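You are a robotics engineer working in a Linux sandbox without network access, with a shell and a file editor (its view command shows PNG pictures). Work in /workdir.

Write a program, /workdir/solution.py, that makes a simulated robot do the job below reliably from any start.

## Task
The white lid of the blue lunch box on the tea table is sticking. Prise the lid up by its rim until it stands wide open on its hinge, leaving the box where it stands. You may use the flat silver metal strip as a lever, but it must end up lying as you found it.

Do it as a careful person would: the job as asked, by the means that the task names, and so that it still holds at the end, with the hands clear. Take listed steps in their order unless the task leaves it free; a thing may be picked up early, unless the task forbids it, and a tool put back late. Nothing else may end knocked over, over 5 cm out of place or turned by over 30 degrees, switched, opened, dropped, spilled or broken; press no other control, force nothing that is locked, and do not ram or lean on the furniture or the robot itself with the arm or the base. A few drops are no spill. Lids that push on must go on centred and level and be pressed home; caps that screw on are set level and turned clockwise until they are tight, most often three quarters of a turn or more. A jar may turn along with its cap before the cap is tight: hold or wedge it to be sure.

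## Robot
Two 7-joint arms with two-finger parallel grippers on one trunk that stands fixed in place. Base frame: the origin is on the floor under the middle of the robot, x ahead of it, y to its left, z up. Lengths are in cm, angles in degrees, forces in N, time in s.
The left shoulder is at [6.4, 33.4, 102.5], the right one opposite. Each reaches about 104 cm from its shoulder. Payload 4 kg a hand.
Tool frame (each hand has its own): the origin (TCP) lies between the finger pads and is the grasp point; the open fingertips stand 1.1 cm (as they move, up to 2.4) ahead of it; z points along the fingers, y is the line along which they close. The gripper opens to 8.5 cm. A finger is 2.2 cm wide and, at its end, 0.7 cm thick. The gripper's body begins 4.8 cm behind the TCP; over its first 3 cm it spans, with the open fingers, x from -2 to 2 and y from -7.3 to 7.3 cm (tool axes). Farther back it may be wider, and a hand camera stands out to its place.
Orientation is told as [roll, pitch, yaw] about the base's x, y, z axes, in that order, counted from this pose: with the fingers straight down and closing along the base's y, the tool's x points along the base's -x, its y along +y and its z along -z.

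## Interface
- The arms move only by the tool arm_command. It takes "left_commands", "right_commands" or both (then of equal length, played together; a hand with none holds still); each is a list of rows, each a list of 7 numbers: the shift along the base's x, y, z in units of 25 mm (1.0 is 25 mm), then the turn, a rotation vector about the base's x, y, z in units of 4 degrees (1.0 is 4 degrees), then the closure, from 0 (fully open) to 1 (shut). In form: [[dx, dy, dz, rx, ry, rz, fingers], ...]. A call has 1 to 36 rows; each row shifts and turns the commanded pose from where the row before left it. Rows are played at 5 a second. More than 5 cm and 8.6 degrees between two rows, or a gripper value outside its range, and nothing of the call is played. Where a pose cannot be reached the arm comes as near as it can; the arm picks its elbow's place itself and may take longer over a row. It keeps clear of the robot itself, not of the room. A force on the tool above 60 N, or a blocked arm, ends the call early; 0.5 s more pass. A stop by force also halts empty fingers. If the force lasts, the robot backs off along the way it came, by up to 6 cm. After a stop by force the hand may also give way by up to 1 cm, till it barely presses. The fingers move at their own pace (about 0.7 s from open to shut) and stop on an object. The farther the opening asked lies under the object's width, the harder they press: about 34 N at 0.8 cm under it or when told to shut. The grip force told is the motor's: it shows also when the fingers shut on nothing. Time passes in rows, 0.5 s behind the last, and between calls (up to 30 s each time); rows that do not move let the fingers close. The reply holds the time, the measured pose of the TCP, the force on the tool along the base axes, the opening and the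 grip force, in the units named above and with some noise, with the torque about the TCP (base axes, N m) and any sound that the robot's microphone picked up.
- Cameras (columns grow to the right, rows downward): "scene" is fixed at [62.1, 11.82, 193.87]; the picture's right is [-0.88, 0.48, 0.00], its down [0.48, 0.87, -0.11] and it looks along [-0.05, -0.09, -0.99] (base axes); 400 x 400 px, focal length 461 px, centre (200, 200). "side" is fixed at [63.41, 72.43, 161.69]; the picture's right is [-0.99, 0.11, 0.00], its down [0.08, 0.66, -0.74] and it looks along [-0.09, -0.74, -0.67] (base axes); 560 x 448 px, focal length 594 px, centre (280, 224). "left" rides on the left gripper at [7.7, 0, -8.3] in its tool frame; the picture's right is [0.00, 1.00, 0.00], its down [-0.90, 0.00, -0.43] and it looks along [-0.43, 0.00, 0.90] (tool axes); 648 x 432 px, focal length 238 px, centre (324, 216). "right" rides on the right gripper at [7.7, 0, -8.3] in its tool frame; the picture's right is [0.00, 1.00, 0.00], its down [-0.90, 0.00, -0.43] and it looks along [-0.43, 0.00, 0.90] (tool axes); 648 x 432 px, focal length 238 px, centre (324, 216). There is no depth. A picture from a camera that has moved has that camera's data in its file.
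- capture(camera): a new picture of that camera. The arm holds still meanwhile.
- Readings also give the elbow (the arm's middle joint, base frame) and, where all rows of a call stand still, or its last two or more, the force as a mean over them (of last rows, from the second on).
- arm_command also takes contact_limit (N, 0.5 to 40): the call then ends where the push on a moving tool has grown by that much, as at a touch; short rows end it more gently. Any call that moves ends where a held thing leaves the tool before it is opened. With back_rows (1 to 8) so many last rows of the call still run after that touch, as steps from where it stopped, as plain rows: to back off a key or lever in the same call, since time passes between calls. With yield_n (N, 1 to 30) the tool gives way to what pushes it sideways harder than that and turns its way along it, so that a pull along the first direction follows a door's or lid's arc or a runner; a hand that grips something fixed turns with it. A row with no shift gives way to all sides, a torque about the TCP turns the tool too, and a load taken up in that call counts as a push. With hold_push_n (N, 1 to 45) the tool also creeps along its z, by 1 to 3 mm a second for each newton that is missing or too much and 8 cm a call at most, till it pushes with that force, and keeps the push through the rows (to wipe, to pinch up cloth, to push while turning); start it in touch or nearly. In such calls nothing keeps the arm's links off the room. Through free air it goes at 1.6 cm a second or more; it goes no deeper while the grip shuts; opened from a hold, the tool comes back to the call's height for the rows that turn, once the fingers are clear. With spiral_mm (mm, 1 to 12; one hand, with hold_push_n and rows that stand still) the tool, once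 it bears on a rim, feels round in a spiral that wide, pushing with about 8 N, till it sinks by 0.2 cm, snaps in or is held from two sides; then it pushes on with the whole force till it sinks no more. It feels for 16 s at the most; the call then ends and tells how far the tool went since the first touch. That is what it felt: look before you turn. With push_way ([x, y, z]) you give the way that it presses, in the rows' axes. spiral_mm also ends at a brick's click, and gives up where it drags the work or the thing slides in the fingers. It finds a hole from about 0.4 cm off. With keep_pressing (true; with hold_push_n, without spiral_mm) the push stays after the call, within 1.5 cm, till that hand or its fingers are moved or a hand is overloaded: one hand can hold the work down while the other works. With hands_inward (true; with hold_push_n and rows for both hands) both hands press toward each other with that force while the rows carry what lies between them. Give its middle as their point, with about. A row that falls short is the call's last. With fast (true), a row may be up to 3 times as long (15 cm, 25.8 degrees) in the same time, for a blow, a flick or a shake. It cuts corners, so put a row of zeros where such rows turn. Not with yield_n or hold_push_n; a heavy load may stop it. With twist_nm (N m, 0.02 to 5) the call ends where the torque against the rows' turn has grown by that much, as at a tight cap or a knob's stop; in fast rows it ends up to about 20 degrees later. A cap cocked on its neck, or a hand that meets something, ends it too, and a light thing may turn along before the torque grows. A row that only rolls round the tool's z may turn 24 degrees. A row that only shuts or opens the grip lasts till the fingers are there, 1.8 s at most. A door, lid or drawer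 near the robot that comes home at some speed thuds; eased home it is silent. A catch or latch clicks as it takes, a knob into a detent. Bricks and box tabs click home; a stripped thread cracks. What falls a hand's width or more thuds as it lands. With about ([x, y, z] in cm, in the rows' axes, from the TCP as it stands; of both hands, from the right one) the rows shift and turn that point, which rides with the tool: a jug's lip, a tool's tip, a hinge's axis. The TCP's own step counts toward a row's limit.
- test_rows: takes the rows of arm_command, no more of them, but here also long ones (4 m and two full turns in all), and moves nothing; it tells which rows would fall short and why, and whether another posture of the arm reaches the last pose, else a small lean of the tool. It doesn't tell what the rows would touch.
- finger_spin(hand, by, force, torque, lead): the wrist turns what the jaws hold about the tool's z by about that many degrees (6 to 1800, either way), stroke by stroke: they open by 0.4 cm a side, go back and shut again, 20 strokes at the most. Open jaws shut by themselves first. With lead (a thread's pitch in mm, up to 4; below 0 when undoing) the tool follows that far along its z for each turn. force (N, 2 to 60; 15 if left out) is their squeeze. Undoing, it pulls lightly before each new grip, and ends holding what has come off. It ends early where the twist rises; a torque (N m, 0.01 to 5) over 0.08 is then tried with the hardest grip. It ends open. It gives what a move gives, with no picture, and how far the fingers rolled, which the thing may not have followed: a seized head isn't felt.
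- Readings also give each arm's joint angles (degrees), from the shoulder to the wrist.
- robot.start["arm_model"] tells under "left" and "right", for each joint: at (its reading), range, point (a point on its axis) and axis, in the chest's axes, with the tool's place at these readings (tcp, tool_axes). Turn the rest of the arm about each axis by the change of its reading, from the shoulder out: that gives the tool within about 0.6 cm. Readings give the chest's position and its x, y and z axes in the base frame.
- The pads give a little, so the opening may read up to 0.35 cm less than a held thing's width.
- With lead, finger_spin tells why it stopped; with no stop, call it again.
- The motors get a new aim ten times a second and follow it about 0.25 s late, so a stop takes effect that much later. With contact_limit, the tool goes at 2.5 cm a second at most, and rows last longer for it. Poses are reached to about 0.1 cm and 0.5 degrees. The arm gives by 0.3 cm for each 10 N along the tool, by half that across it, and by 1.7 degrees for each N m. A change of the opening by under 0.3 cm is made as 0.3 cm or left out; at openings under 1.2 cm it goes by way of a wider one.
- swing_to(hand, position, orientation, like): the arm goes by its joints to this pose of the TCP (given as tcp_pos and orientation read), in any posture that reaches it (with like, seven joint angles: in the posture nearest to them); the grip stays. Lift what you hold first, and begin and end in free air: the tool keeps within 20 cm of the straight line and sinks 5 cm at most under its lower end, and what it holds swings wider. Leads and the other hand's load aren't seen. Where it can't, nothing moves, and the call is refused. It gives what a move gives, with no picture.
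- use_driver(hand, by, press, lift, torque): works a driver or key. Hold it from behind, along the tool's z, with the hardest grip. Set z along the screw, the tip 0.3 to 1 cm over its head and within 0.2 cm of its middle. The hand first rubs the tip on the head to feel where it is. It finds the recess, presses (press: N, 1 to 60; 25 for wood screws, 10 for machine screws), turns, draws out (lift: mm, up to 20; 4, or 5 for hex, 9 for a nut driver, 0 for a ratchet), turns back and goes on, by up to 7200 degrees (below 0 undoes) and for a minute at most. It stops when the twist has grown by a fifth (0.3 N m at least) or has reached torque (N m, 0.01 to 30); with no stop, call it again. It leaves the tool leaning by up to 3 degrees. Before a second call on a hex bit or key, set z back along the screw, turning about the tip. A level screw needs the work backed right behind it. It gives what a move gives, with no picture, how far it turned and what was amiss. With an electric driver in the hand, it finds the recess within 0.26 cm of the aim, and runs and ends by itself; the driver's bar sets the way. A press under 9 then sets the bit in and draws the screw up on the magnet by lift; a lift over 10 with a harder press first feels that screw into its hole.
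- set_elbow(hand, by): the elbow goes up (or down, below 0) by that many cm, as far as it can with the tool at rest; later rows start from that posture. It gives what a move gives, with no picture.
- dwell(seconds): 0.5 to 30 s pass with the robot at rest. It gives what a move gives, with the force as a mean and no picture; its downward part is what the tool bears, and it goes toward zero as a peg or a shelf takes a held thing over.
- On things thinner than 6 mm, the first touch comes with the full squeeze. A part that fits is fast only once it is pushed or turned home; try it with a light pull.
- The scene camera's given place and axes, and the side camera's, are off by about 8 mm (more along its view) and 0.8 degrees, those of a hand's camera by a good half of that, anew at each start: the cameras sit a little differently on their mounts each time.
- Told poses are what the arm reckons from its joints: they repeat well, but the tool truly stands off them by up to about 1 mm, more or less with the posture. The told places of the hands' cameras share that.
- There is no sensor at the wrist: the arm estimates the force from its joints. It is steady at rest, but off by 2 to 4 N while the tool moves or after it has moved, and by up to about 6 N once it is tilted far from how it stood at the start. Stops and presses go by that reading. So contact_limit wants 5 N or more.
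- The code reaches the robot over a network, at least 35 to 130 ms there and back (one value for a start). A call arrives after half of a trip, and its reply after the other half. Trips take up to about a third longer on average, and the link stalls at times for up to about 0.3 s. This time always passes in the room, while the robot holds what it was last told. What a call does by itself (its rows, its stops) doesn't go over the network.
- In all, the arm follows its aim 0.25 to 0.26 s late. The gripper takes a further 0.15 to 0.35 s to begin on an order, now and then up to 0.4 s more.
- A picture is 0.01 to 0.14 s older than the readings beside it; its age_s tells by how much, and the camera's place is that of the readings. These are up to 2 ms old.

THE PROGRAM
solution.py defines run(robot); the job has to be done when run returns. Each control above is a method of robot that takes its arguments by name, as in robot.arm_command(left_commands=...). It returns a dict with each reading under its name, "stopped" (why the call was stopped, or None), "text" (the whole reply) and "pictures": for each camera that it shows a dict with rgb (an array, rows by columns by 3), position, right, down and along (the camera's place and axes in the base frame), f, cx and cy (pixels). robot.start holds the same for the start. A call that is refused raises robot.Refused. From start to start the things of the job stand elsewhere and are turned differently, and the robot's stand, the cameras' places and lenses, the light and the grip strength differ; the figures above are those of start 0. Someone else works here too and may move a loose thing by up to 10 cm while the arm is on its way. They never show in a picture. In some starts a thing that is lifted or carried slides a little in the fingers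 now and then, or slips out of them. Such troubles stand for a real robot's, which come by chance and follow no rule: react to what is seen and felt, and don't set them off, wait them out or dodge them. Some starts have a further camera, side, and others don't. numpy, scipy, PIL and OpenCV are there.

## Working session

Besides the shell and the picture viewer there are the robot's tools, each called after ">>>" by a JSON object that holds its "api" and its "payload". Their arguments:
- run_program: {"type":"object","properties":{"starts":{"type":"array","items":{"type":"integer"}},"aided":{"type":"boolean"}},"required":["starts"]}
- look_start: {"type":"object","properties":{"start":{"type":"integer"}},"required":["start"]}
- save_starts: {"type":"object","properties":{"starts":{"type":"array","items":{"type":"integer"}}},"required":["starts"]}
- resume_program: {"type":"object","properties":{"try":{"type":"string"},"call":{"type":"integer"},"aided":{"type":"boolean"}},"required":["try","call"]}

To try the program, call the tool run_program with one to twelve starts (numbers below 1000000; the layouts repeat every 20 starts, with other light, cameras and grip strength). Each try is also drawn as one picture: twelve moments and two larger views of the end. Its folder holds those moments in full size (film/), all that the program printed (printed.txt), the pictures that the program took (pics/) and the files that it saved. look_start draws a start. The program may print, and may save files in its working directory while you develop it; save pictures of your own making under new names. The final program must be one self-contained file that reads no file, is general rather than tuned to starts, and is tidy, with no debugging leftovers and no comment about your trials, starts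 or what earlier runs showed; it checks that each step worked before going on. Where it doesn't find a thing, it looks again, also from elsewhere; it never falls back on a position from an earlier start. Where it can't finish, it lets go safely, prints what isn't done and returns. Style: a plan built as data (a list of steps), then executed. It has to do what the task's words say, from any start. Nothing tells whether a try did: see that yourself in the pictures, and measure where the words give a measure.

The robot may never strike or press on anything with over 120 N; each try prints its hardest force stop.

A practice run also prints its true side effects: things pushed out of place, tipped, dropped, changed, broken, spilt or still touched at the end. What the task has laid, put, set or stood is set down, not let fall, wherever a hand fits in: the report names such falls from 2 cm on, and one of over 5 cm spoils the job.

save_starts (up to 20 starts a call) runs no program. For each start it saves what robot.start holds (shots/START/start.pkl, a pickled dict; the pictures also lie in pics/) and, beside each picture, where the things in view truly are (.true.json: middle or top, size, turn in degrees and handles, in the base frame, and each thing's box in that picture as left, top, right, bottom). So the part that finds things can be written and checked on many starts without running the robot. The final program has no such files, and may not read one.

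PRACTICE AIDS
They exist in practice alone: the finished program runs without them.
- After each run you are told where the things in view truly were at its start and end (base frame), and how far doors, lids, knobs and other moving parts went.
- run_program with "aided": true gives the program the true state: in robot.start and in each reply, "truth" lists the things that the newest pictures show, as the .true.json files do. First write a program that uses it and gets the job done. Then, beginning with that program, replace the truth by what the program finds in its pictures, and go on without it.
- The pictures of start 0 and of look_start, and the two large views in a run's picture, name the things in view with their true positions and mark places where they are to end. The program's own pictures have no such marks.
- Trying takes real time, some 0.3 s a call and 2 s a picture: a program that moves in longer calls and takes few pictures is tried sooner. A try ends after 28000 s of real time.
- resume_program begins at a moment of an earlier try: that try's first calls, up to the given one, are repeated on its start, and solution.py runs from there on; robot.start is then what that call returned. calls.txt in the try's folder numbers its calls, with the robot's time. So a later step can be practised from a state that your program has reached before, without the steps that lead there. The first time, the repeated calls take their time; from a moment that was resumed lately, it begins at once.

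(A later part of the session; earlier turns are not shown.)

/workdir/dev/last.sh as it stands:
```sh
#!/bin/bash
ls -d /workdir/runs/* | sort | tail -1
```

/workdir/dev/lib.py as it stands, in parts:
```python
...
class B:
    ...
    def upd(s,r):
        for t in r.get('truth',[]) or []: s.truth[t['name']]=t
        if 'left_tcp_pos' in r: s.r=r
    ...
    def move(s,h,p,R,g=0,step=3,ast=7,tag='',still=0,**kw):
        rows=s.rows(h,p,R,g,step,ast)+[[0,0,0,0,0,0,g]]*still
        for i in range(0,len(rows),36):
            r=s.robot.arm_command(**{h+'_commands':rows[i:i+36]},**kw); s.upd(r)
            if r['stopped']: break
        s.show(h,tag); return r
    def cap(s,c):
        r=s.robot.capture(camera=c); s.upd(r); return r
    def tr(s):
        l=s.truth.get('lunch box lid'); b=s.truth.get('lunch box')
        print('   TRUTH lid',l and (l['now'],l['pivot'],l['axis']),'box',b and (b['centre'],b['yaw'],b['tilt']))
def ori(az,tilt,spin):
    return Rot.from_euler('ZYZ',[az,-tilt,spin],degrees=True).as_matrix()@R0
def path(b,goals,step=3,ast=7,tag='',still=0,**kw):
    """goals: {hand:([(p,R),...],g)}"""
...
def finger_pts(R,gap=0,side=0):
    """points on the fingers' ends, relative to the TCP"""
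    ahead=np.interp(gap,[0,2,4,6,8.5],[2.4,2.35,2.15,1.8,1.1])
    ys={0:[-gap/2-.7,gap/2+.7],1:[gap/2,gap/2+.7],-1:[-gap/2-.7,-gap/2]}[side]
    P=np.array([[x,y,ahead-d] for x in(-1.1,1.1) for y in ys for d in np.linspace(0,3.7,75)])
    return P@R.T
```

View /workdir/runs/011_start0/film.png

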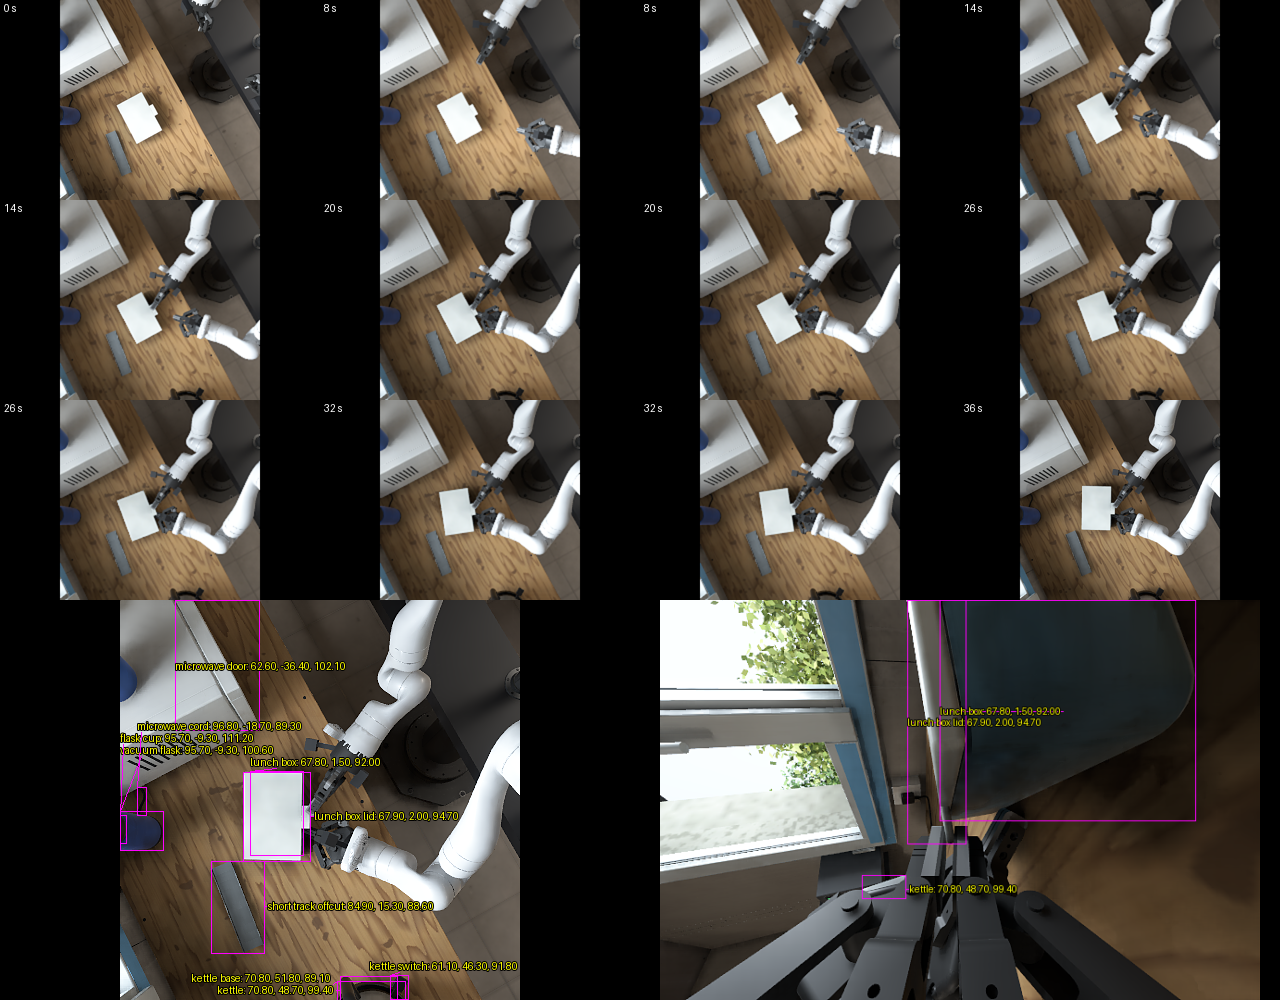

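```bash
cd /workdir; cat dev/e5.py; cut -c1-200 runs/008_start0/printed.txt; echo; cat dev/e4.py; cut -c1-170 runs/007_start0/printed.txt
```

```text
def run(robot):
    b=B(robot)
    lid=b.truth['lunch box lid']; pv=np.array(lid['pivot'])
    g=1
    RL=ori(-30,20,90); RR=ori(30,20,-90)
    def tipat(R,x,y,z):
        P=finger_pts(R); k=P[P[:,2].argmin()]; return np.array([pv[0]+x,pv[1]+y,z])-[k[0],0,k[2]]
    path(b,{'left':([([42,24,114],ori(0,15,45)),(tipat(RL,-6,7,104),RL)],1),'right':([([42,-20,114],ori(0,15,-45)),(tipat(RR,-6,-7,104),RR)],g)})
    path(b,{'left':([(tipat(RL,-6,7,94),RL)],1),'right':([(tipat(RR,-6,-7,94),RR)],g)},still=3)
    def cmd(h,rows,**kw):
        r=robot.arm_command(**{h+'_commands':rows},**kw); b.upd(r); b.show(h); return r
    Z=[0,0,0,0,0,0,1]
    cmd('right',[Z]*25,hold_push_n=20,push_way=[0,0,-1],keep_pressing=True)
    print('box slides')
    for i in range(8):
        cmd('right',[[0,0.3/2.5,0,0,0,0,1]]+[Z]*3); b.cap('right'); b.tr()
    cmd('right',[[0,-1.2/2.5,0,0,0,0,1]]+[Z]*3)
    cmd('left',[Z]*25,hold_push_n=45,push_way=[0,0,-1],keep_pressing=True)
    cmd('right',[Z]*15,hold_push_n=15,push_way=[0,0,-1],keep_pressing=True)
    print('finger slides')
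    for i in range(10):
        cmd('right',[[0,0.3/2.5,0,0,0,0,1]]+[Z]*3); b.show('left');b.cap('right'); b.tr()
 t 4.5 left [68.77, 13.07, 106.42] [-20.0, 0.3, 60.0] F [0.7, 0.9, 0.5] gap 0.0 J [23.5, 35.3, 17.9, 57.9, -18.2, 69.7, 113.1] None []
 t 4.5 right [68.69, -1.0, 106.52] [20.1, 0.1, -59.9] F [-2.7, 1.5, 2.8] gap 0.0 J [27.3, 42.4, 2.5, 43.9, -3.5, 73.7, 94.8] None []
 t 6.4 left [68.69, 12.95, 96.42] [-19.9, 0.2, 59.9] F [1.5, 1.5, -0.2] gap 0.0 J [24.1, 38.2, 16.7, 71.4, -20.4, 53.8, 117.1] None []
 t 6.4 right [68.72, -1.07, 96.38] [20.3, 0.2, -59.6] F [-3.0, -0.7, 0.9] gap 0.0 J [26.7, 43.8, 1.2, 59.9, -3.1, 56.1, 95.6] None []
 t 12.0 right [68.9, -0.93, 95.72] [21.1, -0.1, -60.1] F [-6.4, -1.4, 20.6] gap 0.0 J [27.0, 43.9, 1.3, 61.3, -2.6, 53.8, 94.9] None []
box slides
 t 13.3 right [68.93, -0.87, 95.71] [21.2, -0.2, -60.1] F [-5.0, -3.9, 18.9] gap 0.0 J [27.1, 43.9, 1.3, 61.2, -2.6, 53.7, 94.7] None []
   TRUTH lid (-0.0, [75.6, 6.2, 92.8], [0.0, 1.0, 0.0]) box ([69.2, 6.2, 90.4], -90.0, 0)
 t 14.7 right [69.03, -0.7, 95.7] [21.4, -0.1, -60.0] F [-5.5, -5.1, 18.7] gap 0.0 J [27.1, 44.0, 1.2, 61.2, -2.6, 53.5, 94.8] None []
   TRUTH lid (-0.0, [75.7, 6.4, 92.8], [0.0, 1.0, 0.0]) box ([69.3, 6.4, 90.4], -90.0, 0)
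 t 16.1 right [69.1, -0.55, 95.71] [21.6, -0.1, -59.9] F [-5.2, -5.9, 17.8] gap 0.0 J [27.1, 44.1, 1.1, 61.1, -2.6, 53.3, 94.9] None []
   TRUTH lid (-0.0, [75.8, 6.6, 92.8], [0.0, 1.0, 0.0]) box ([69.4, 6.5, 90.4], -90.0, 0)
 t 17.5 right [69.14, -0.38, 95.71] [21.7, 0.0, -59.8] F [-3.8, -7.3, 16.9] gap 0.0 J [27.1, 44.2, 1.0, 60.9, -2.6, 53.2, 94.8] None []
   TRUTH lid (-0.0, [75.8, 6.7, 92.8], [0.0, 1.0, 0.0]) box ([69.4, 6.7, 90.4], -90.0, 0)
 t 18.9 right [69.18, -0.17, 95.7] [21.8, 0.1, -59.7] F [-3.5, -9.7, 17.7] gap 0.0 J [27.2, 44.3, 0.9, 60.7, -2.6, 53.2, 94.8] None []
   TRUTH lid (-0.0, [75.8, 7.0, 92.8], [-0.01, 1.0, 0.0]) box ([69.4, 6.9, 90.4], -90.0, 0)
 t 20.3 right [69.23, 0.06, 95.7] [22.0, 0.2, -59.6] F [-2.8, -11.2, 17.9] gap 0.0 J [27.2, 44.4, 0.8, 60.6, -2.7, 53.1, 94.9] None []
   TRUTH lid (-0.0, [75.9, 7.2, 92.8], [-0.01, 1.0, 0.0]) box ([69.5, 7.1, 90.4], -90.0, 0)
 t 21.7 right [69.28, 0.24, 95.69] [22.1, 0.4, -59.4] F [-2.4, -12.2, 19.4] gap 0.0 J [27.1, 44.5, 0.6, 60.4, -2.8, 53.0, 94.9] None []
   TRUTH lid (-0.0, [75.9, 7.4, 92.8], [-0.01, 1.0, 0.0]) box ([69.5, 7.4, 90.4], -89.0, 0)
 t 23.1 right [69.3, 0.43, 95.71] [22.3, 0.5, -59.3] F [-2.4, -13.1, 19.9] gap 0.0 J [27.1, 44.6, 0.5, 60.3, -2.9, 53.0, 95.0] None []
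   TRUTH lid (-0.0, [75.9, 7.6, 92.8], [-0.01, 1.0, 0.0]) box ([69.5, 7.6, 90.4], -89.0, 0)
 t 24.6 right [69.16, 0.25, 95.69] [22.3, 0.6, -59.2] F [2.4, -0.9, 16.7] gap 0.0 J [26.8, 44.2, 0.2, 61.1, -2.9, 52.5, 95.4] None []
 t 30.1 left [68.87, 13.37, 95.76] [-22.0, 1.8, 59.5] F [-11.2, 10.4, 44.7] gap 0.0 J [21.1, 37.9, 13.8, 73.9, -22.3, 50.3, 120.1] None []
 t 33.6 right [69.11, 0.24, 95.67] [23.2, -0.7, -59.2] F [1.7, -1.0, 15.2] gap 0.0 J [27.7, 43.7, 1.0, 62.6, -1.9, 50.5, 94.7] None []
finger slides
 t 35.0 right [69.12, 0.24, 95.67] [23.1, -0.7, -59.2] F [-1.1, -5.2, 16.1] gap 0.0 J [27.7, 43.8, 1.0, 62.4, -1.9, 50.8, 94.7] None []
 t 35.0 left [68.9, 13.35, 95.76] [-22.1, 1.8, 59.5] F [-10.3, 9.9, 44.5] gap 0.0 J [21.0, 37.9, 13.8, 73.9, -22.3, 50.3, 120.1] None []
   TRUTH lid (-0.0, [75.8, 7.3, 92.8], [0.0, 1.0, 0.0]) box ([69.4, 7.3, 90.4], -90.0, 0)
 t 36.4 right [69.12, 0.24, 95.67] [23.1, -0.7, -59.1] F [-1.4, -8.2, 16.4] gap 0.0 J [27.7, 43.9, 1.0, 62.3, -1.9, 50.9, 94.7] None []
 t 36.4 left [68.91, 13.35, 95.76] [-22.1, 1.8, 59.5] F [-10.2, 10.1, 44.2] gap 0.0 J [21.0, 37.9, 13.8, 73.9, -22.4, 50.3, 120.2] None []
   TRUTH lid (-0.0, [75.9, 7.3, 92.8], [0.0, 1.0, 0.0]) box ([69.5, 7.3, 90.4], -90.0, 0)
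 t 37.8 right [69.13, 0.25, 95.68] [23.0, -0.7, -59.1] F [-4.5, -12.6, 17.2] gap 0.0 J [27.7, 44.0, 0.9, 62.0, -1.8, 51.1, 94.7] None []
 t 37.8 left [68.92, 13.35, 95.75] [-22.1, 1.8, 59.5] F [-9.5, 10.1, 44.2] gap 0.0 J [20.9, 38.0, 13.7, 73.8, -22.4, 50.4, 120.2] None []
   TRUTH lid (-0.0, [75.9, 7.3, 92.8], [0.0, 1.0, 0.0]) box ([69.5, 7.3, 90.4], -90.0, 0)
 t 39.2 right [69.15, 0.27, 95.68] [22.9, -0.8, -59.1] F [-6.3, -17.0, 17.8] gap 0.0 J [27.8, 44.1, 0.9, 61.8, -1.8, 51.4, 94.7] None []
 t 39.2 left [68.96, 13.37, 95.75] [-22.2, 1.9, 59.4] F [-9.1, 11.2, 45.0] gap 0.0 J [20.8, 38.0, 13.6, 73.9, -22.5, 50.2, 120.4] None []
   TRUTH lid (-0.0, [75.9, 7.3, 92.8], [0.0, 1.0, 0.0]) box ([69.5, 7.3, 90.4], -90.0, 0)
 t 40.6 right [69.21, 0.33, 95.66] [22.7, -0.9, -59.1] F [-7.3, -18.8, 18.0] gap 0.0 J [27.9, 44.3, 1.0, 61.4, -1.6, 51.7, 94.5] None []
 t 40.6 left [69.06, 13.44, 95.73] [-22.4, 1.9, 59.3] F [-7.1, 12.2, 44.3] gap 0.0 J [20.5, 38.0, 13.4, 73.9, -22.7, 50.1, 120.8] None []
   TRUTH lid (-0.0, [76.0, 7.4, 92.8], [0.0, 1.0, 0.0]) box ([69.6, 7.4, 90.4], -90.0, 0)
 t 42.0 right [69.24, 0.38, 95.66] [22.6, -1.0, -59.1] F [-7.6, -21.8, 17.6] gap 0.0 J [28.0, 44.4, 1.1, 61.0, -1.5, 52.0, 94.4] None []
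 t 42.0 left [69.12, 13.46, 95.74] [-22.5, 1.9, 59.2] F [-6.1, 12.9, 44.0] gap 0.0 J [20.4, 38.0, 13.3, 73.9, -22.8, 50.0, 121.0] None []
   TRUTH lid (-0.0, [76.0, 7.4, 92.8], [0.01, 1.0, 0.0]) box ([69.6, 7.4, 90.4], -90.0, 0)
 t 43.4 right [69.34, 0.5, 95.69] [22.6, -1.0, -59.1] F [-7.4, -23.1, 18.1] gap 0.0 J [28.1, 44.7, 1.1, 60.5, -1.5, 52.3, 94.3] None []
 t 43.4 left [69.28, 13.6, 95.74] [-22.7, 2.0, 59.2] F [-3.6, 12.8, 42.4] gap 0.0 J [20.0, 38.1, 13.1, 73.9, -22.9, 49.8, 121.3] None []
   TRUTH lid (-0.0, [76.1, 7.5, 92.8], [0.01, 1.0, 0.0]) box ([69.7, 7.6, 90.4], -91.0, 0)
 t 44.8 right [69.39, 0.65, 95.69] [22.7, -1.0, -59.0] F [-7.7, -25.6, 18.2] gap 0.0 J [28.1, 44.8, 1.0, 60.4, -1.5, 52.3, 94.3] None []
 t 44.8 left [69.32, 13.64, 95.74] [-22.9, 2.1, 59.1] F [-2.7, 13.4, 42.9] gap 0.0 J [19.8, 38.0, 12.9, 74.1, -23.1, 49.5, 121.6] None []
   TRUTH lid (-0.0, [76.2, 7.5, 92.8], [0.01, 1.0, 0.0]) box ([69.8, 7.6, 90.4], -91.0, 0)
 t 46.2 right [69.43, 0.81, 95.67] [22.9, -0.8, -58.8] F [-7.4, -27.3, 18.3] gap 0.0 J [28.0, 44.8, 0.8, 60.3, -1.6, 52.1, 94.5] None []
 t 46.2 left [69.35, 13.69, 95.73] [-23.1, 2.3, 59.0] F [-2.4, 13.9, 42.6] gap 0.0 J [19.4, 38.0, 12.6, 74.2, -23.3, 49.4, 122.0] None []
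   TRUTH lid (-0.0, [76.2, 7.6, 92.8], [0.01, 1.0, 0.0]) box ([69.8, 7.6, 90.4], -91.0, 0)
 t 47.6 right [69.46, 0.99, 95.66] [23.1, -0.7, -58.8] F [-7.5, -28.9, 18.7] gap 0.0 J [28.0, 44.9, 0.7, 60.2, -1.7, 51.9, 94.5] None []
 t 47.6 left [69.41, 13.75, 95.74] [-23.3, 2.4, 58.9] F [-2.7, 14.9, 43.3] gap 0.0 J [19.1, 37.9, 12.3, 74.3, -23.5, 49.2, 122.4] None []
   TRUTH lid (-0.0, [76.2, 7.6, 92.8], [0.02, 1.0, 0.0]) box ([69.8, 7.7, 90.4], -91.0, 0)

def run(robot):
    b=B(robot)
    lid=b.truth['lunch box lid']; pv=np.array(lid['pivot'])
    g=1
    RL=ori(-40,40,180); RR=ori(0,63,-90)
    P=finger_pts(RL); zt=91.3-P[:,2].min()
    Q=P[P[:,2]+zt<93.35]; k=Q[Q[:,0].argmin()]
    PL=np.array([pv[0]-0.1-k[0],pv[1]-k[1],zt]); print('PL',PL,k)
    k=RR@np.array([0,0.7,2.4]); k2=RR@np.array([0,-0.7,2.4]); k=k if k[0]>k2[0] else k2; print('k',k)
    PR=np.array([pv[0]-12.6,pv[1],91.6])-k
    path(b,{'left':([([42,24,114],ori(0,15,90)),([50,22,110],ori(-20,40,179))],1),'right':([([42,-20,114],ori(0,15,-45)),([48,-16,112],ori(10,40,-90))],g)})
    path(b,{'left':([(PL+[0.8,0,8],RL)],1),'right':([(PR+[-4,0,8],RR)],g)})
    path(b,{'left':([(PL+[0.8,0,0],RL)],1),'right':([(PR+[-4,0,0],RR)],g)})
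    path(b,{'left':([(PL+[0.1,0,0],RL)],1),'right':([(PR+[-0.3,0,0],RR)],g)},step=1,still=3)
    b.cap('left'); b.cap('side'); b.cap('right'); b.tr()
    F0=np.array(b.r['right_ft_force'])
    for i in range(10):
        r=robot.arm_command(right_commands=[[0.25/2.5,0,-0.05/2.5,0,0,0,g]]+[[0,0,0,0,0,0,g]]*3,left_commands=[[-0.25/2.5,0,0,0,0,0,1]]+[[0,0,0,0,0,0,1]]*3); b.upd(r); b.show('left'); b.show('right')
        b.cap('side'); b.tr()
        if (F0-r['right_ft_force'])[0]>25: break
    b.cap('left'); b.cap('right')
    for i in range(8):
        p,R=b.pose('right'); k=R@RR.T@(RR@np.array([0,0,2.4]))+[0.3,0,0.6]
        r=robot.arm_command(right_commands=[[0,0,0,0,1.5/4,0,g]]*2+[[0,0,0,0,0,0,g]]*3,about=[float(v) for v in k]); b.upd(r); b.show('left'); b.show('right'); print(r['right_wrist_torque'])
        b.cap('right'); b.tr()
    b.cap('left'); b.cap('side')
PL [76.51855879  5.89129287 93.84557303] [-1.21855879  0.10870713 -0.51555526]
k [ 2.45620901e+00  1.16573418e-16 -4.65872632e-01]
 t 5.6 left [49.91, 22.01, 110.12] [-0.8, 40.0, 158.7] F [0.3, -0.4, -1.4] gap 0.0 J [23.1, -6.0, 12.6, 115.5, -9.7, 31.3, 17.4] None []
 t 5.6 right [48.13, -16.08, 112.01] [39.9, 0.2, -80.0] F [-1.1, 1.3, 2.3] gap 0.0 J [23.0, -5.2, -6.6, 111.0, 19.6, 37.7, 58.5] None []
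 t 8.5 left [77.41, 5.77, 101.87] [0.4, 40.2, 140.3] F [-0.1, -0.8, -1.0] gap 0.0 J [17.6, 41.2, 7.0, 64.8, -33.2, 41.6, 44.8] None []
 t 8.5 right [56.36, 5.99, 100.09] [63.1, -0.2, -90.0] F [-1.0, -0.6, 2.9] gap 0.0 J [56.6, 34.7, -4.5, 102.5, 92.8, 52.7, -40.0] None []
 t 9.6 left [77.29, 5.95, 93.98] [-0.2, 39.9, 140.0] F [0.1, -1.9, -0.8] gap 0.0 J [16.1, 45.2, 3.7, 72.1, -38.0, 31.0, 53.0] None []
 t 9.6 right [56.28, 6.09, 92.05] [63.3, 0.2, -90.0] F [-0.9, 1.5, 4.1] gap 0.0 J [57.6, 43.7, -3.2, 105.4, 102.1, 53.8, -55.4] None []
 t 11.6 left [76.57, 5.82, 93.79] [-0.2, 39.8, 140.0] F [1.0, -1.5, 0.0] gap 0.0 J [16.3, 44.5, 3.2, 73.8, -38.1, 30.0, 53.3] None []
 t 11.6 right [60.09, 5.92, 92.01] [62.9, -0.2, -90.0] F [-1.8, 2.0, 4.2] gap 0.0 J [54.1, 45.0, -2.3, 101.2, 103.0, 50.4, -51.8] None []
   TRUTH lid (-0.0, [75.4, 6.0, 92.8], [0.0, 1.0, 0.0]) box ([69.0, 6.0, 90.4], -90.0, 0)
 t 13.1 left [76.4, 5.88, 93.77] [-0.2, 39.8, 140.0] F [1.9, -1.2, 1.2] gap 0.0 J [16.2, 44.3, 3.1, 74.3, -38.2, 29.7, 53.5] None []
 t 13.1 right [60.28, 5.92, 91.89] [62.9, -0.2, -90.0] F [-3.2, 2.0, 2.9] gap 0.0 J [54.0, 45.2, -2.3, 101.0, 103.2, 50.3, -51.9] None []
   TRUTH lid (0.0, [75.2, 6.0, 92.8], [0.0, 1.0, 0.0]) box ([68.8, 6.0, 90.4], -90.0, 0)
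 t 14.5 left [76.3, 5.97, 93.81] [-0.3, 39.9, 140.1] F [5.8, -1.6, 1.5] gap 0.0 J [16.1, 44.1, 2.9, 74.8, -38.2, 29.3, 53.6] None []
 t 14.5 right [60.24, 6.07, 91.87] [62.9, -0.2, -89.9] F [-7.6, 1.4, 2.9] gap 0.0 J [54.0, 45.3, -2.3, 100.9, 103.1, 50.2, -51.8] None []
   TRUTH lid (0.0, [75.2, 6.1, 92.8], [0.01, 1.0, 0.0]) box ([68.8, 6.1, 90.4], -90.0, 0)
 t 15.9 left [76.28, 6.03, 93.86] [-0.5, 40.0, 140.2] F [10.2, -2.4, 0.8] gap 0.0 J [16.1, 43.9, 2.9, 75.2, -38.3, 28.8, 53.6] None []
 t 15.9 right [60.27, 6.14, 91.83] [62.9, -0.2, -89.8] F [-11.6, 1.2, 3.6] gap 0.0 J [54.0, 45.4, -2.4, 100.8, 103.3, 50.1, -51.8] None []
   TRUTH lid (0.0, [75.2, 6.2, 92.8], [0.01, 1.0, 0.0]) box ([68.8, 6.2, 90.4], -90.0, 0)
 t 17.3 left [76.23, 6.16, 93.84] [-0.6, 40.1, 140.2] F [13.4, -2.1, -1.5] gap 0.0 J [16.1, 43.7, 2.8, 75.5, -38.3, 28.4, 53.8] None []
 t 17.3 right [60.27, 6.37, 91.81] [62.8, -0.1, -89.7] F [-15.2, 1.0, 4.5] gap 0.0 J [54.0, 45.5, -2.4, 100.6, 103.2, 50.1, -51.6] None []
   TRUTH lid (0.0, [75.1, 6.3, 92.9], [0.01, 1.0, 0.0]) box ([68.7, 6.3, 90.4], -91.0, 0)
 t 18.7 left [76.19, 6.28, 94.04] [-0.7, 40.4, 139.9] F [18.6, -2.3, -0.2] gap 0.0 J [15.6, 43.5, 2.2, 75.9, -38.5, 28.2, 54.5] None []
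 t 18.7 right [60.3, 6.43, 91.79] [62.6, 0.0, -89.7] F [-18.7, 1.6, 4.1] gap 0.0 J [54.0, 45.5, -2.5, 100.4, 103.0, 49.9, -51.4] None []
   TRUTH lid (0.0, [75.1, 6.4, 93.0], [0.01, 1.0, 0.0]) box ([68.8, 6.5, 90.5], -91.0, 1)
 t 20.1 left [76.16, 6.37, 94.19] [-0.9, 40.6, 140.0] F [21.0, -3.1, 0.6] gap 0.0 J [15.5, 43.2, 2.1, 76.2, -38.6, 27.8, 54.6] None []
 t 20.1 right [60.31, 6.52, 91.75] [62.6, 0.0, -89.6] F [-24.4, 0.8, 5.8] gap 0.0 J [53.9, 45.6, -2.5, 100.3, 103.0, 49.8, -51.4] None []
   TRUTH lid (0.0, [75.1, 6.5, 93.2], [0.01, 1.0, 0.0]) box ([68.8, 6.5, 90.6], -91.0, 1)
 t 21.5 left [76.13, 6.47, 94.3] [-1.1, 40.8, 140.0] F [24.9, -1.9, 1.3] gap 0.0 J [15.4, 43.0, 2.0, 76.6, -38.7, 27.4, 54.7] None []
 t 21.5 right [60.33, 6.59, 91.71] [62.6, 0.0, -89.5] F [-27.9, 0.3, 7.4] gap 0.0 J [53.9, 45.6, -2.5, 100.2, 103.1, 49.8, -51.4] None []
   TRUTH lid (0.0, [75.1, 6.6, 93.3], [0.01, 1.0, 0.0]) box ([68.8, 6.6, 90.6], -90.0, 2)
 t 23.2 left [76.13, 6.49, 94.3] [-1.1, 40.8, 140.0] F [24.8, -1.4, 1.6] gap 0.0 J [15.4, 43.0, 2.0, 76.6, -38.7, 27.4, 54.7] None []
 t 23.2 right [60.4, 6.68, 91.65] [59.4, 0.0, -89.3] F [-24.7, 1.6, 5.3] gap 0.0 J [52.4, 44.4, -3.5, 98.9, 99.3, 46.7, -46.1] None []
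[0.0, 0.28, -0.24]
   TRUTH lid (0.0, [75.1, 6.6, 93.3], [0.01, 1.0, 0.0]) box ([68.8, 6.7, 90.6], -91.0, 2)
 t 24.9 left [76.11, 6.5, 94.25] [-1.1, 40.7, 140.0] F [24.3, -1.3, 1.2] gap 0.0 J [15.4, 43.0, 2.0, 76.7, -38.7, 27.4, 54.7] None []
 t 24.9 right [60.42, 6.72, 91.63] [56.3, 0.1, -89.4] F [-24.4, 0.0, 1.0] gap 0.0 J [50.9, 43.4, -4.6, 97.2, 94.2, 44.6, -40.2] None []
[0.08, -0.06, -0.13]
   TRUTH lid (0.1, [75.1, 6.6, 93.2], [0.02, 1.0, 0.0]) box ([68.8, 6.7, 90.6], -91.0, 2)
 t 26.4 left [76.14, 6.54, 94.15] [-1.1, 40.7, 140.1] F [25.2, -1.1, -0.3] gap 0.0 J [15.4, 43.1, 2.0, 76.7, -38.7, 27.3, 54.7] None []
 t 26.4 right [60.43, 6.71, 91.61] [53.5, 0.2, -89.2] F [-25.9, 1.2, -1.0] gap 0.0 J [49.2, 42.6, -5.9, 95.9, 89.9, 42.7, -34.7] None []
[0.06, -0.21, -0.22]
   TRUTH lid (0.0, [75.1, 6.6, 93.1], [0.01, 1.0, 0.0]) box ([68.8, 6.7, 90.5], -91.0, 1)
 t 28.1 left [76.12, 6.49, 94.19] [-1.2, 40.8, 140.1] F [24.3, -1.1, 1.4] gap 0.0 J [15.4, 43.0, 1.9, 76.8, -38.8, 27.1, 54.8] None []
 t 28.1 right [60.54, 6.68, 91.83] [50.4, -0.1, -89.3] F [-26.9, 0.4, 0.9] gap 0.0 J [47.2, 42.0, -7.7, 93.6, 83.9, 42.0, -27.0] None []
[-0.02, -0.18, -0.14]
   TRUTH lid (0.0, [75.3, 6.6, 92.8], [0.01, 1.0, 0.0]) box ([68.8, 6.7, 90.5], -91.0, 1)
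 t 29.7 left [76.1, 6.48, 94.29] [-1.2, 40.9, 140.0] F [23.5, -1.3, 1.8] gap 0.0 J [15.4, 42.9, 1.9, 76.9, -38.8, 27.0, 54.8] None []
 t 29.7 right [60.57, 6.72, 92.02] [47.6, 0.0, -89.6] F [-24.6, 1.5, 2.7] gap 0.0 J [45.1, 41.6, -9.8, 91.5, 78.3, 42.0, -20.5] None []
[-0.01, 0.13, -0.33]
   TRUTH lid (0.0, [75.3, 6.6, 92.8], [0.01, 1.0, 0.0]) box ([68.8, 6.7, 90.6], -91.0, 2)
 t 31.3 left [76.11, 6.46, 94.32] [-1.2, 40.9, 140.0] F [23.9, -1.5, 1.5] gap 0.0 J [15.4, 42.9, 1.9, 76.9, -38.8, 27.0, 54.8] None []
 t 31.3 right [60.61, 6.66, 92.09] [44.3, 0.1, -89.6] F [-24.9, 0.8, 2.5] gap 0.0 J [42.4, 41.5, -12.6, 89.0, 72.4, 42.5, -13.1] None []
[-0.01, -0.01, -0.11]
   TRUTH lid (0.0, [75.3, 6.6, 92.8], [0.01, 1.0, 0.0]) box ([68.8, 6.6, 90.7], -91.0, 2)
 t 32.9 left [76.14, 6.46, 94.36] [-1.2, 41.0, 140.0] F [23.2, -1.2, 1.5] gap 0.0 J [15.4, 42.9, 1.9, 76.9, -38.8, 26.9, 54.8] None []
 t 32.9 right [60.68, 6.71, 92.27] [41.5, -0.1, -89.6] F [-26.3, 2.0, 3.3] gap 0.0 J [40.1, 41.7, -15.2, 86.4, 67.4, 43.9, -6.6] None []
[-0.2, -0.15, -0.53]
   TRUTH lid (0.0, [75.4, 6.6, 92.8], [0.02, 1.0, 0.0]) box ([68.9, 6.7, 90.8], -91.0, 3)
 t 34.5 left [76.13, 6.46, 94.46] [-1.3, 41.1, 140.0] F [24.5, -2.3, 2.3] gap 0.0 J [15.4, 42.8, 1.9, 76.9, -38.8, 26.9, 54.8] None []
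 t 34.5 right [60.73, 6.69, 92.42] [38.6, 0.0, -89.6] F [-26.5, 3.4, 3.9] gap 0.0 J [37.6, 42.0, -18.0, 83.7, 62.7, 45.5, -0.5] None []
[-0.14, -0.13, -0.45]
   TRUTH lid (0.0, [75.4, 6.6, 92.8], [0.02, 1.0, 0.0]) box ([68.9, 6.7, 90.9], -91.0, 4)
```

```bash
cd /workdir; d=$(dev/last.sh)/pics; python3 - <<EOF
from PIL import Image
import numpy as np
fs=['005_right','012_right','021_right','023_right','028_right','013_left']
im=Image.new('RGB',(648*3,432*2))
for i,f in enumerate(fs):
    a=np.asarray(Image.open('$d/'+f+'.png').convert('RGB'))/255.
    im.paste(Image.fromarray((a**0.55*255).astype('uint8')),((i%3)*648,(i//3)*432))
im.save('dev/a.png')
EOF
```

```text
(no output)
```

View /workdir/dev/a.png

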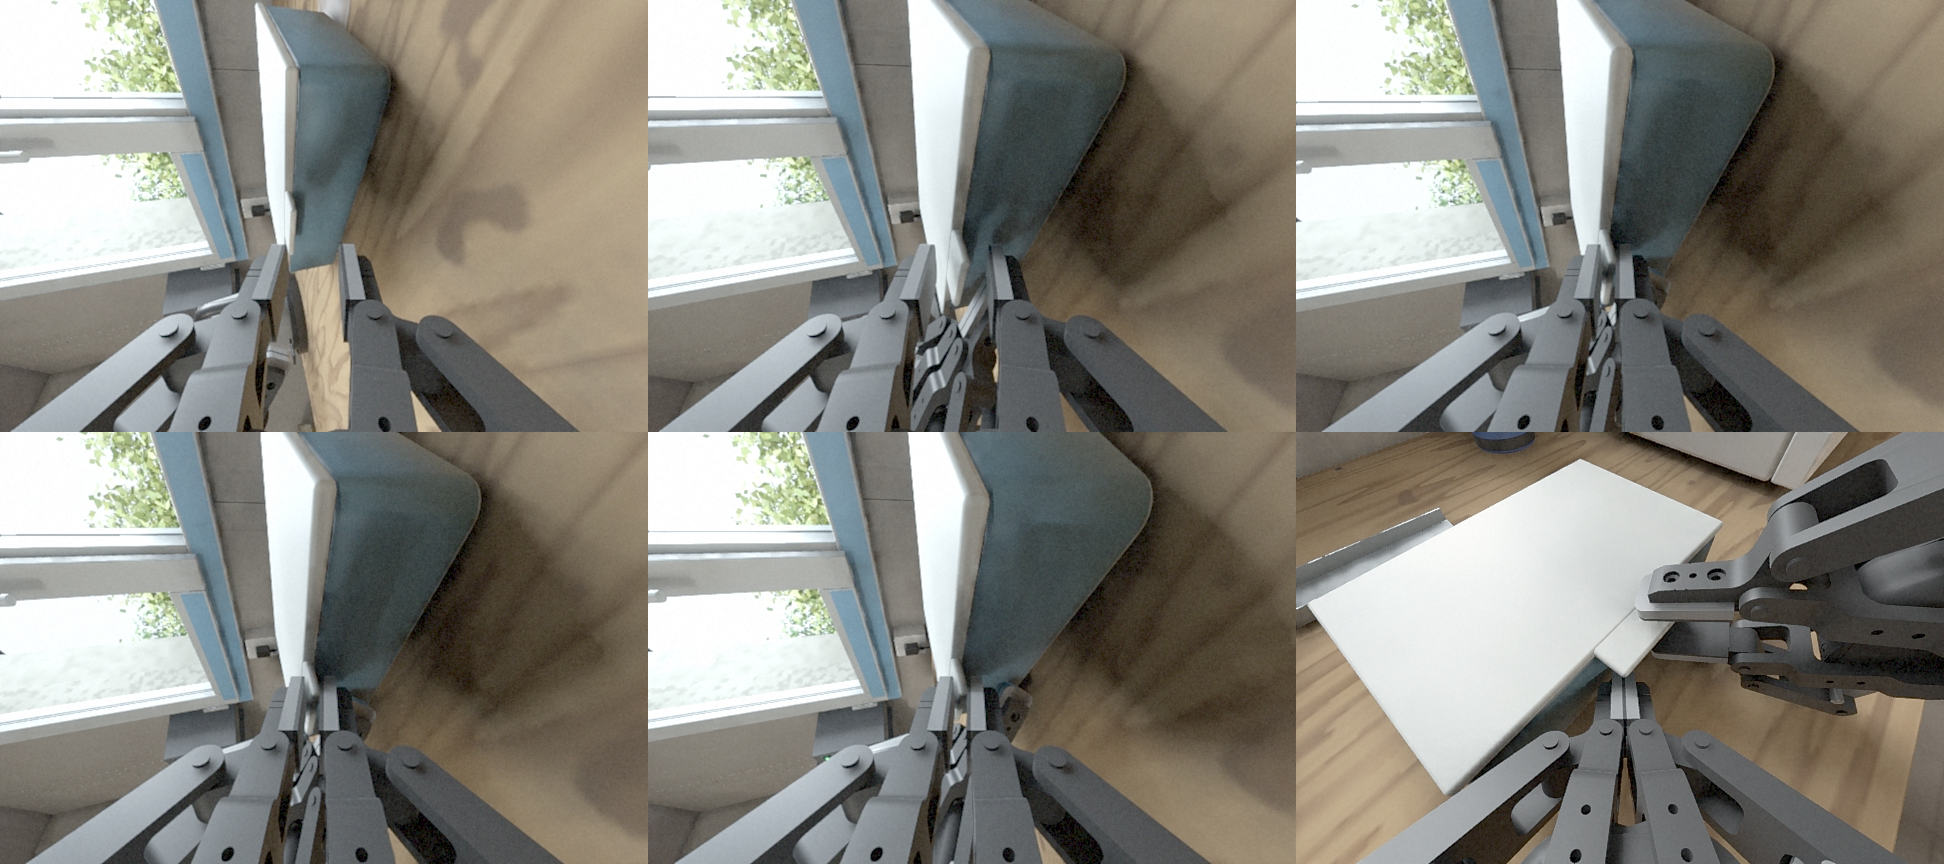

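```bash
cd /workdir; cat > dev/e9.py <<'EOF'
def both(b,dl,dr,gl,gr,n=1,still=3,tag='',**kw):
    L=[[*map(float,np.array(dl)/n/2.5),0,0,0,gl]]*n+[[0,0,0,0,0,0,gl]]*still
    R=[[*map(float,np.array(dr)/n/2.5),0,0,0,gr]]*n+[[0,0,0,0,0,0,gr]]*still
    r=b.robot.arm_command(left_commands=L,right_commands=R,**kw); b.upd(r)
    print(tag,'L',r['left_tcp_pos'],r['left_ft_force'],'R',r['right_tcp_pos'],r['right_ft_force'],r['right_finger_gap'],r['right_grip_force'],r['stopped'],[l for l in r['text'].split('\n') if 'sound' in l or 'click' in l or 'heard' in l])
    return r
def run(robot):
    b=B(robot)
    lid=b.truth['lunch box lid']; pv=np.array(lid['pivot'])
    g=1
    RL=ori(-40,40,180)
    P=finger_pts(RL); zt=90.3-P[:,2].min()
    Q=P[P[:,2]+zt<93.35]; k=Q[Q[:,0].argmin()]
    PL=np.array([pv[0]-0.1-k[0],pv[1]-5-k[1],zt]); print('PL',PL,k)
    path(b,{'left':([([42,24,114],ori(0,15,90)),([50,22,110],ori(-20,40,179))],1),'right':([([42,-20,114],ori(0,15,-90)),([48,-16,112],ori(10,40,-179))],g)})
    b.move('left',PL+[0.8,0,8],RL,1); b.move('left',PL+[0.8,0,0],RL,1); b.move('left',PL+[0.1,0,0],RL,1,step=1)
    for name,RR in (('axial180',ori(0,60,180)),('lateral',ori(45,55,180)),('axial90',ori(0,63,-90))):
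        print(name)
        b.cap('left'); b.tr(); pv=np.array(b.truth['lunch box lid']['pivot'])
        P=finger_pts(RR); k=P[P[:,0]>P[:,0].max()-0.01].mean(0)
        PR=np.array([pv[0]-12.6,pv[1]-5,92.3])-k
        b.move('right',PR+[-4,0,3],RR,1); b.move('right',PR+[-0.3,0,0],RR,1,step=1.5,still=3)
        both(b,[-0.8,0,0],[1.2,0,0],1,1,n=4,tag='press')
        b.cap('right'); b.tr()
        for i in range(7):
            both(b,[0,0,0],[0,0,-0.35],1,1,tag=str(i))
        b.cap('right'); b.tr()
        both(b,[0,0,0],[0,0,1.0],1,1,n=3,tag='up')
        both(b,[0.8,0,0],[-1.5,0,0.5],1,1,n=4,tag='off')
        b.move('right',PR+[-4,0,3],RR,1)
EOF
cat dev/lib.py dev/e9.py > solution.py
```

```text
(no output)
```

>>> {"api": "run_program", "payload": {"starts": [0], "aided": true}}

```text
start 0: the program ran to its end; ended at 73 s after 52 calls; force stops 0; side effects: lunch box lid is still touched; picture: runs/012_start0/film.png
truly, at the start (base frame, cm): lunch box lid middle [68.8, 6.0, 93.2], turned to -0.0 degrees (shut 0.0, open 120.0); short track offcut middle [84.9, 15.3, 88.6], turned 84.0 degrees; microwave door middle [62.6, -36.4, 102.1], turned to 0.0 degrees (shut 0.0, open 100.0)
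truly, at the end (base frame, cm): lunch box lid middle [68.8, 5.9, 93.2], turned to -0.0 degrees (shut 0.0, open 120.0); short track offcut middle [84.9, 15.3, 88.6], turned 84.0 degrees; lunch box middle [69.0, 5.9, 90.4], turned -89.0 degrees; vacuum flask middle [95.7, -9.3, 100.6], turned 0.0 degrees; microwave plug middle [102.0, -11.0, 94.5], turned -90.0 degrees; microwave cord middle [96.8, -18.7, 89.3]; flask cup middle [95.7, -9.3, 111.2], turned 0.0 degrees; microwave door middle [62.6, -36.4, 102.1], turned to 0.0 degrees (shut 0.0, open 100.0); mug middle [81.8, -30.0, 119.7], turned 0.0 degrees
truly, parts that move: lunch box lid turns from 0 (shut) to 120 (open) degrees: -0 at the start, -0 to -0 on the way, -0 at the end; microwave door turns from 0 (shut) to 100 (open) degrees: 0 at the start, 0 to 0 on the way, 0 at the end; kettle switch turns from 0 (shut) to 14 (open) degrees: 0 at the start, 0 to 0 on the way, 0 at the end; kettle lid turns from 0 (shut) to 82 (open) degrees: -0 at the start, -0 to -0 on the way, -0 at the end; microwave turntable turns from 0 (shut) to 90 (open) degrees: 0 at the start, 0 to 0 on the way, 0 at the end
91.72] [-13.8, 3.4, 10.9] 0.0 27.4 None []
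4 L [76.93, 0.65, 93.24] [10.9, -2.3, 2.7] R [60.67, 0.05, 91.3] [-12.2, 2.5, 8.8] 0.0 27.0 None []
5 L [76.94, 0.65, 93.24] [11.0, -2.1, 2.5] R [60.67, 0.06, 90.99] [-12.4, 2.1, 10.3] 0.0 27.3 None []
6 L [76.94, 0.65, 93.24] [11.0, -2.2, 2.3] R [60.7, 0.07, 90.58] [-11.0, 2.1, 9.5] 0.0 27.1 None []
   TRUTH lid (-0.0, [75.4, 6.3, 92.8], [0.01, 1.0, 0.0]) box ([69.0, 6.3, 90.4], -91.0, 0)
up L [76.94, 0.62, 93.24] [11.0, -2.5, 2.6] R [60.62, -0.08, 90.89] [-10.5, 1.4, -0.4] 0.0 27.5 None []
off L [77.03, 0.33, 93.17] [-2.1, -1.1, 5.1] R [59.9, -0.38, 91.76] [-1.7, 1.1, 1.7] 0.0 27.7 None []
 t 52.1 right [56.42, -0.32, 95.75] [-0.2, 54.9, -135.0] F [-0.7, 3.1, 2.2] gap 0.0 J [-14.7, 40.9, -57.2, 119.5, 149.6, 22.7, -118.6] None []
axial90
   TRUTH lid (-0.0, [75.4, 6.0, 92.8], [-0.01, 1.0, 0.0]) box ([68.9, 5.9, 90.4], -89.0, 0)
 t 55.0 right [56.32, 1.03, 95.86] [63.1, 0.2, -89.8] F [0.4, 2.0, 1.4] gap 0.0 J [46.6, 36.6, -13.4, 112.7, 106.1, 56.8, -53.3] None []
 t 57.0 right [60.02, 0.89, 92.74] [63.0, 0.2, -89.9] F [-0.6, -0.8, 3.4] gap 0.0 J [43.7, 41.9, -11.8, 109.5, 111.7, 55.0, -56.2] None []
press L [76.95, 0.66, 93.23] [12.1, -3.4, 1.9] R [60.53, 1.31, 92.71] [-15.6, -0.2, 4.8] 0.0 26.9 None []
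   TRUTH lid (-0.0, [75.4, 6.3, 92.8], [-0.01, 1.0, 0.0]) box ([69.0, 6.2, 90.4], -90.0, 0)
0 L [76.95, 0.66, 93.23] [12.0, -3.5, 2.0] R [60.52, 1.31, 92.7] [-16.4, -0.4, 8.4] 0.0 27.4 None []
1 L [76.99, 0.69, 93.28] [12.2, -2.9, 2.3] R [60.61, 1.35, 92.44] [-14.3, 0.4, 10.4] 0.0 27.7 None []
2 L [77.02, 0.71, 93.31] [12.8, -2.6, 2.5] R [60.68, 1.42, 92.11] [-14.0, 0.0, 10.9] 0.0 27.3 None []
3 L [77.01, 0.71, 93.31] [12.9, -2.9, 2.6] R [60.65, 1.44, 91.73] [-12.0, 0.5, 8.5] 0.0 27.5 None []
4 L [77.01, 0.71, 93.31] [12.7, -2.5, 2.8] R [60.65, 1.43, 91.4] [-12.2, 1.3, 10.0] 0.0 27.0 None []
5 L [77.01, 0.71, 93.32] [12.7, -2.8, 2.8] R [60.67, 1.4, 91.0] [-11.8, 2.8, 10.8] 0.0 27.2 None []
6 L [77.01, 0.71, 93.32] [12.8, -2.3, 2.8] R [60.66, 1.38, 90.69] [-13.1, 2.0, 11.6] 0.0 27.1 None []
   TRUTH lid (-0.0, [75.5, 6.3, 92.9], [0.0, 1.0, 0.0]) box ([69.1, 6.3, 90.4], -90.0, 0)
up L [76.92, 0.67, 93.34] [10.8, -2.3, 2.9] R [60.59, 1.27, 90.7] [-12.2, 2.0, 0.5] 0.0 27.8 None []
off L [77.12, 0.39, 93.16] [-1.5, -0.1, 5.3] R [59.69, 0.95, 91.69] [-1.6, 1.1, 2.9] 0.0 27.1 None []
 t 73.1 right [56.33, 0.97, 95.77] [63.1, -0.1, -89.9] F [-2.8, 0.4, 3.7] gap 0.0 J [47.2, 36.6, -12.5, 112.7, 105.9, 56.5, -53.3] None []
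```

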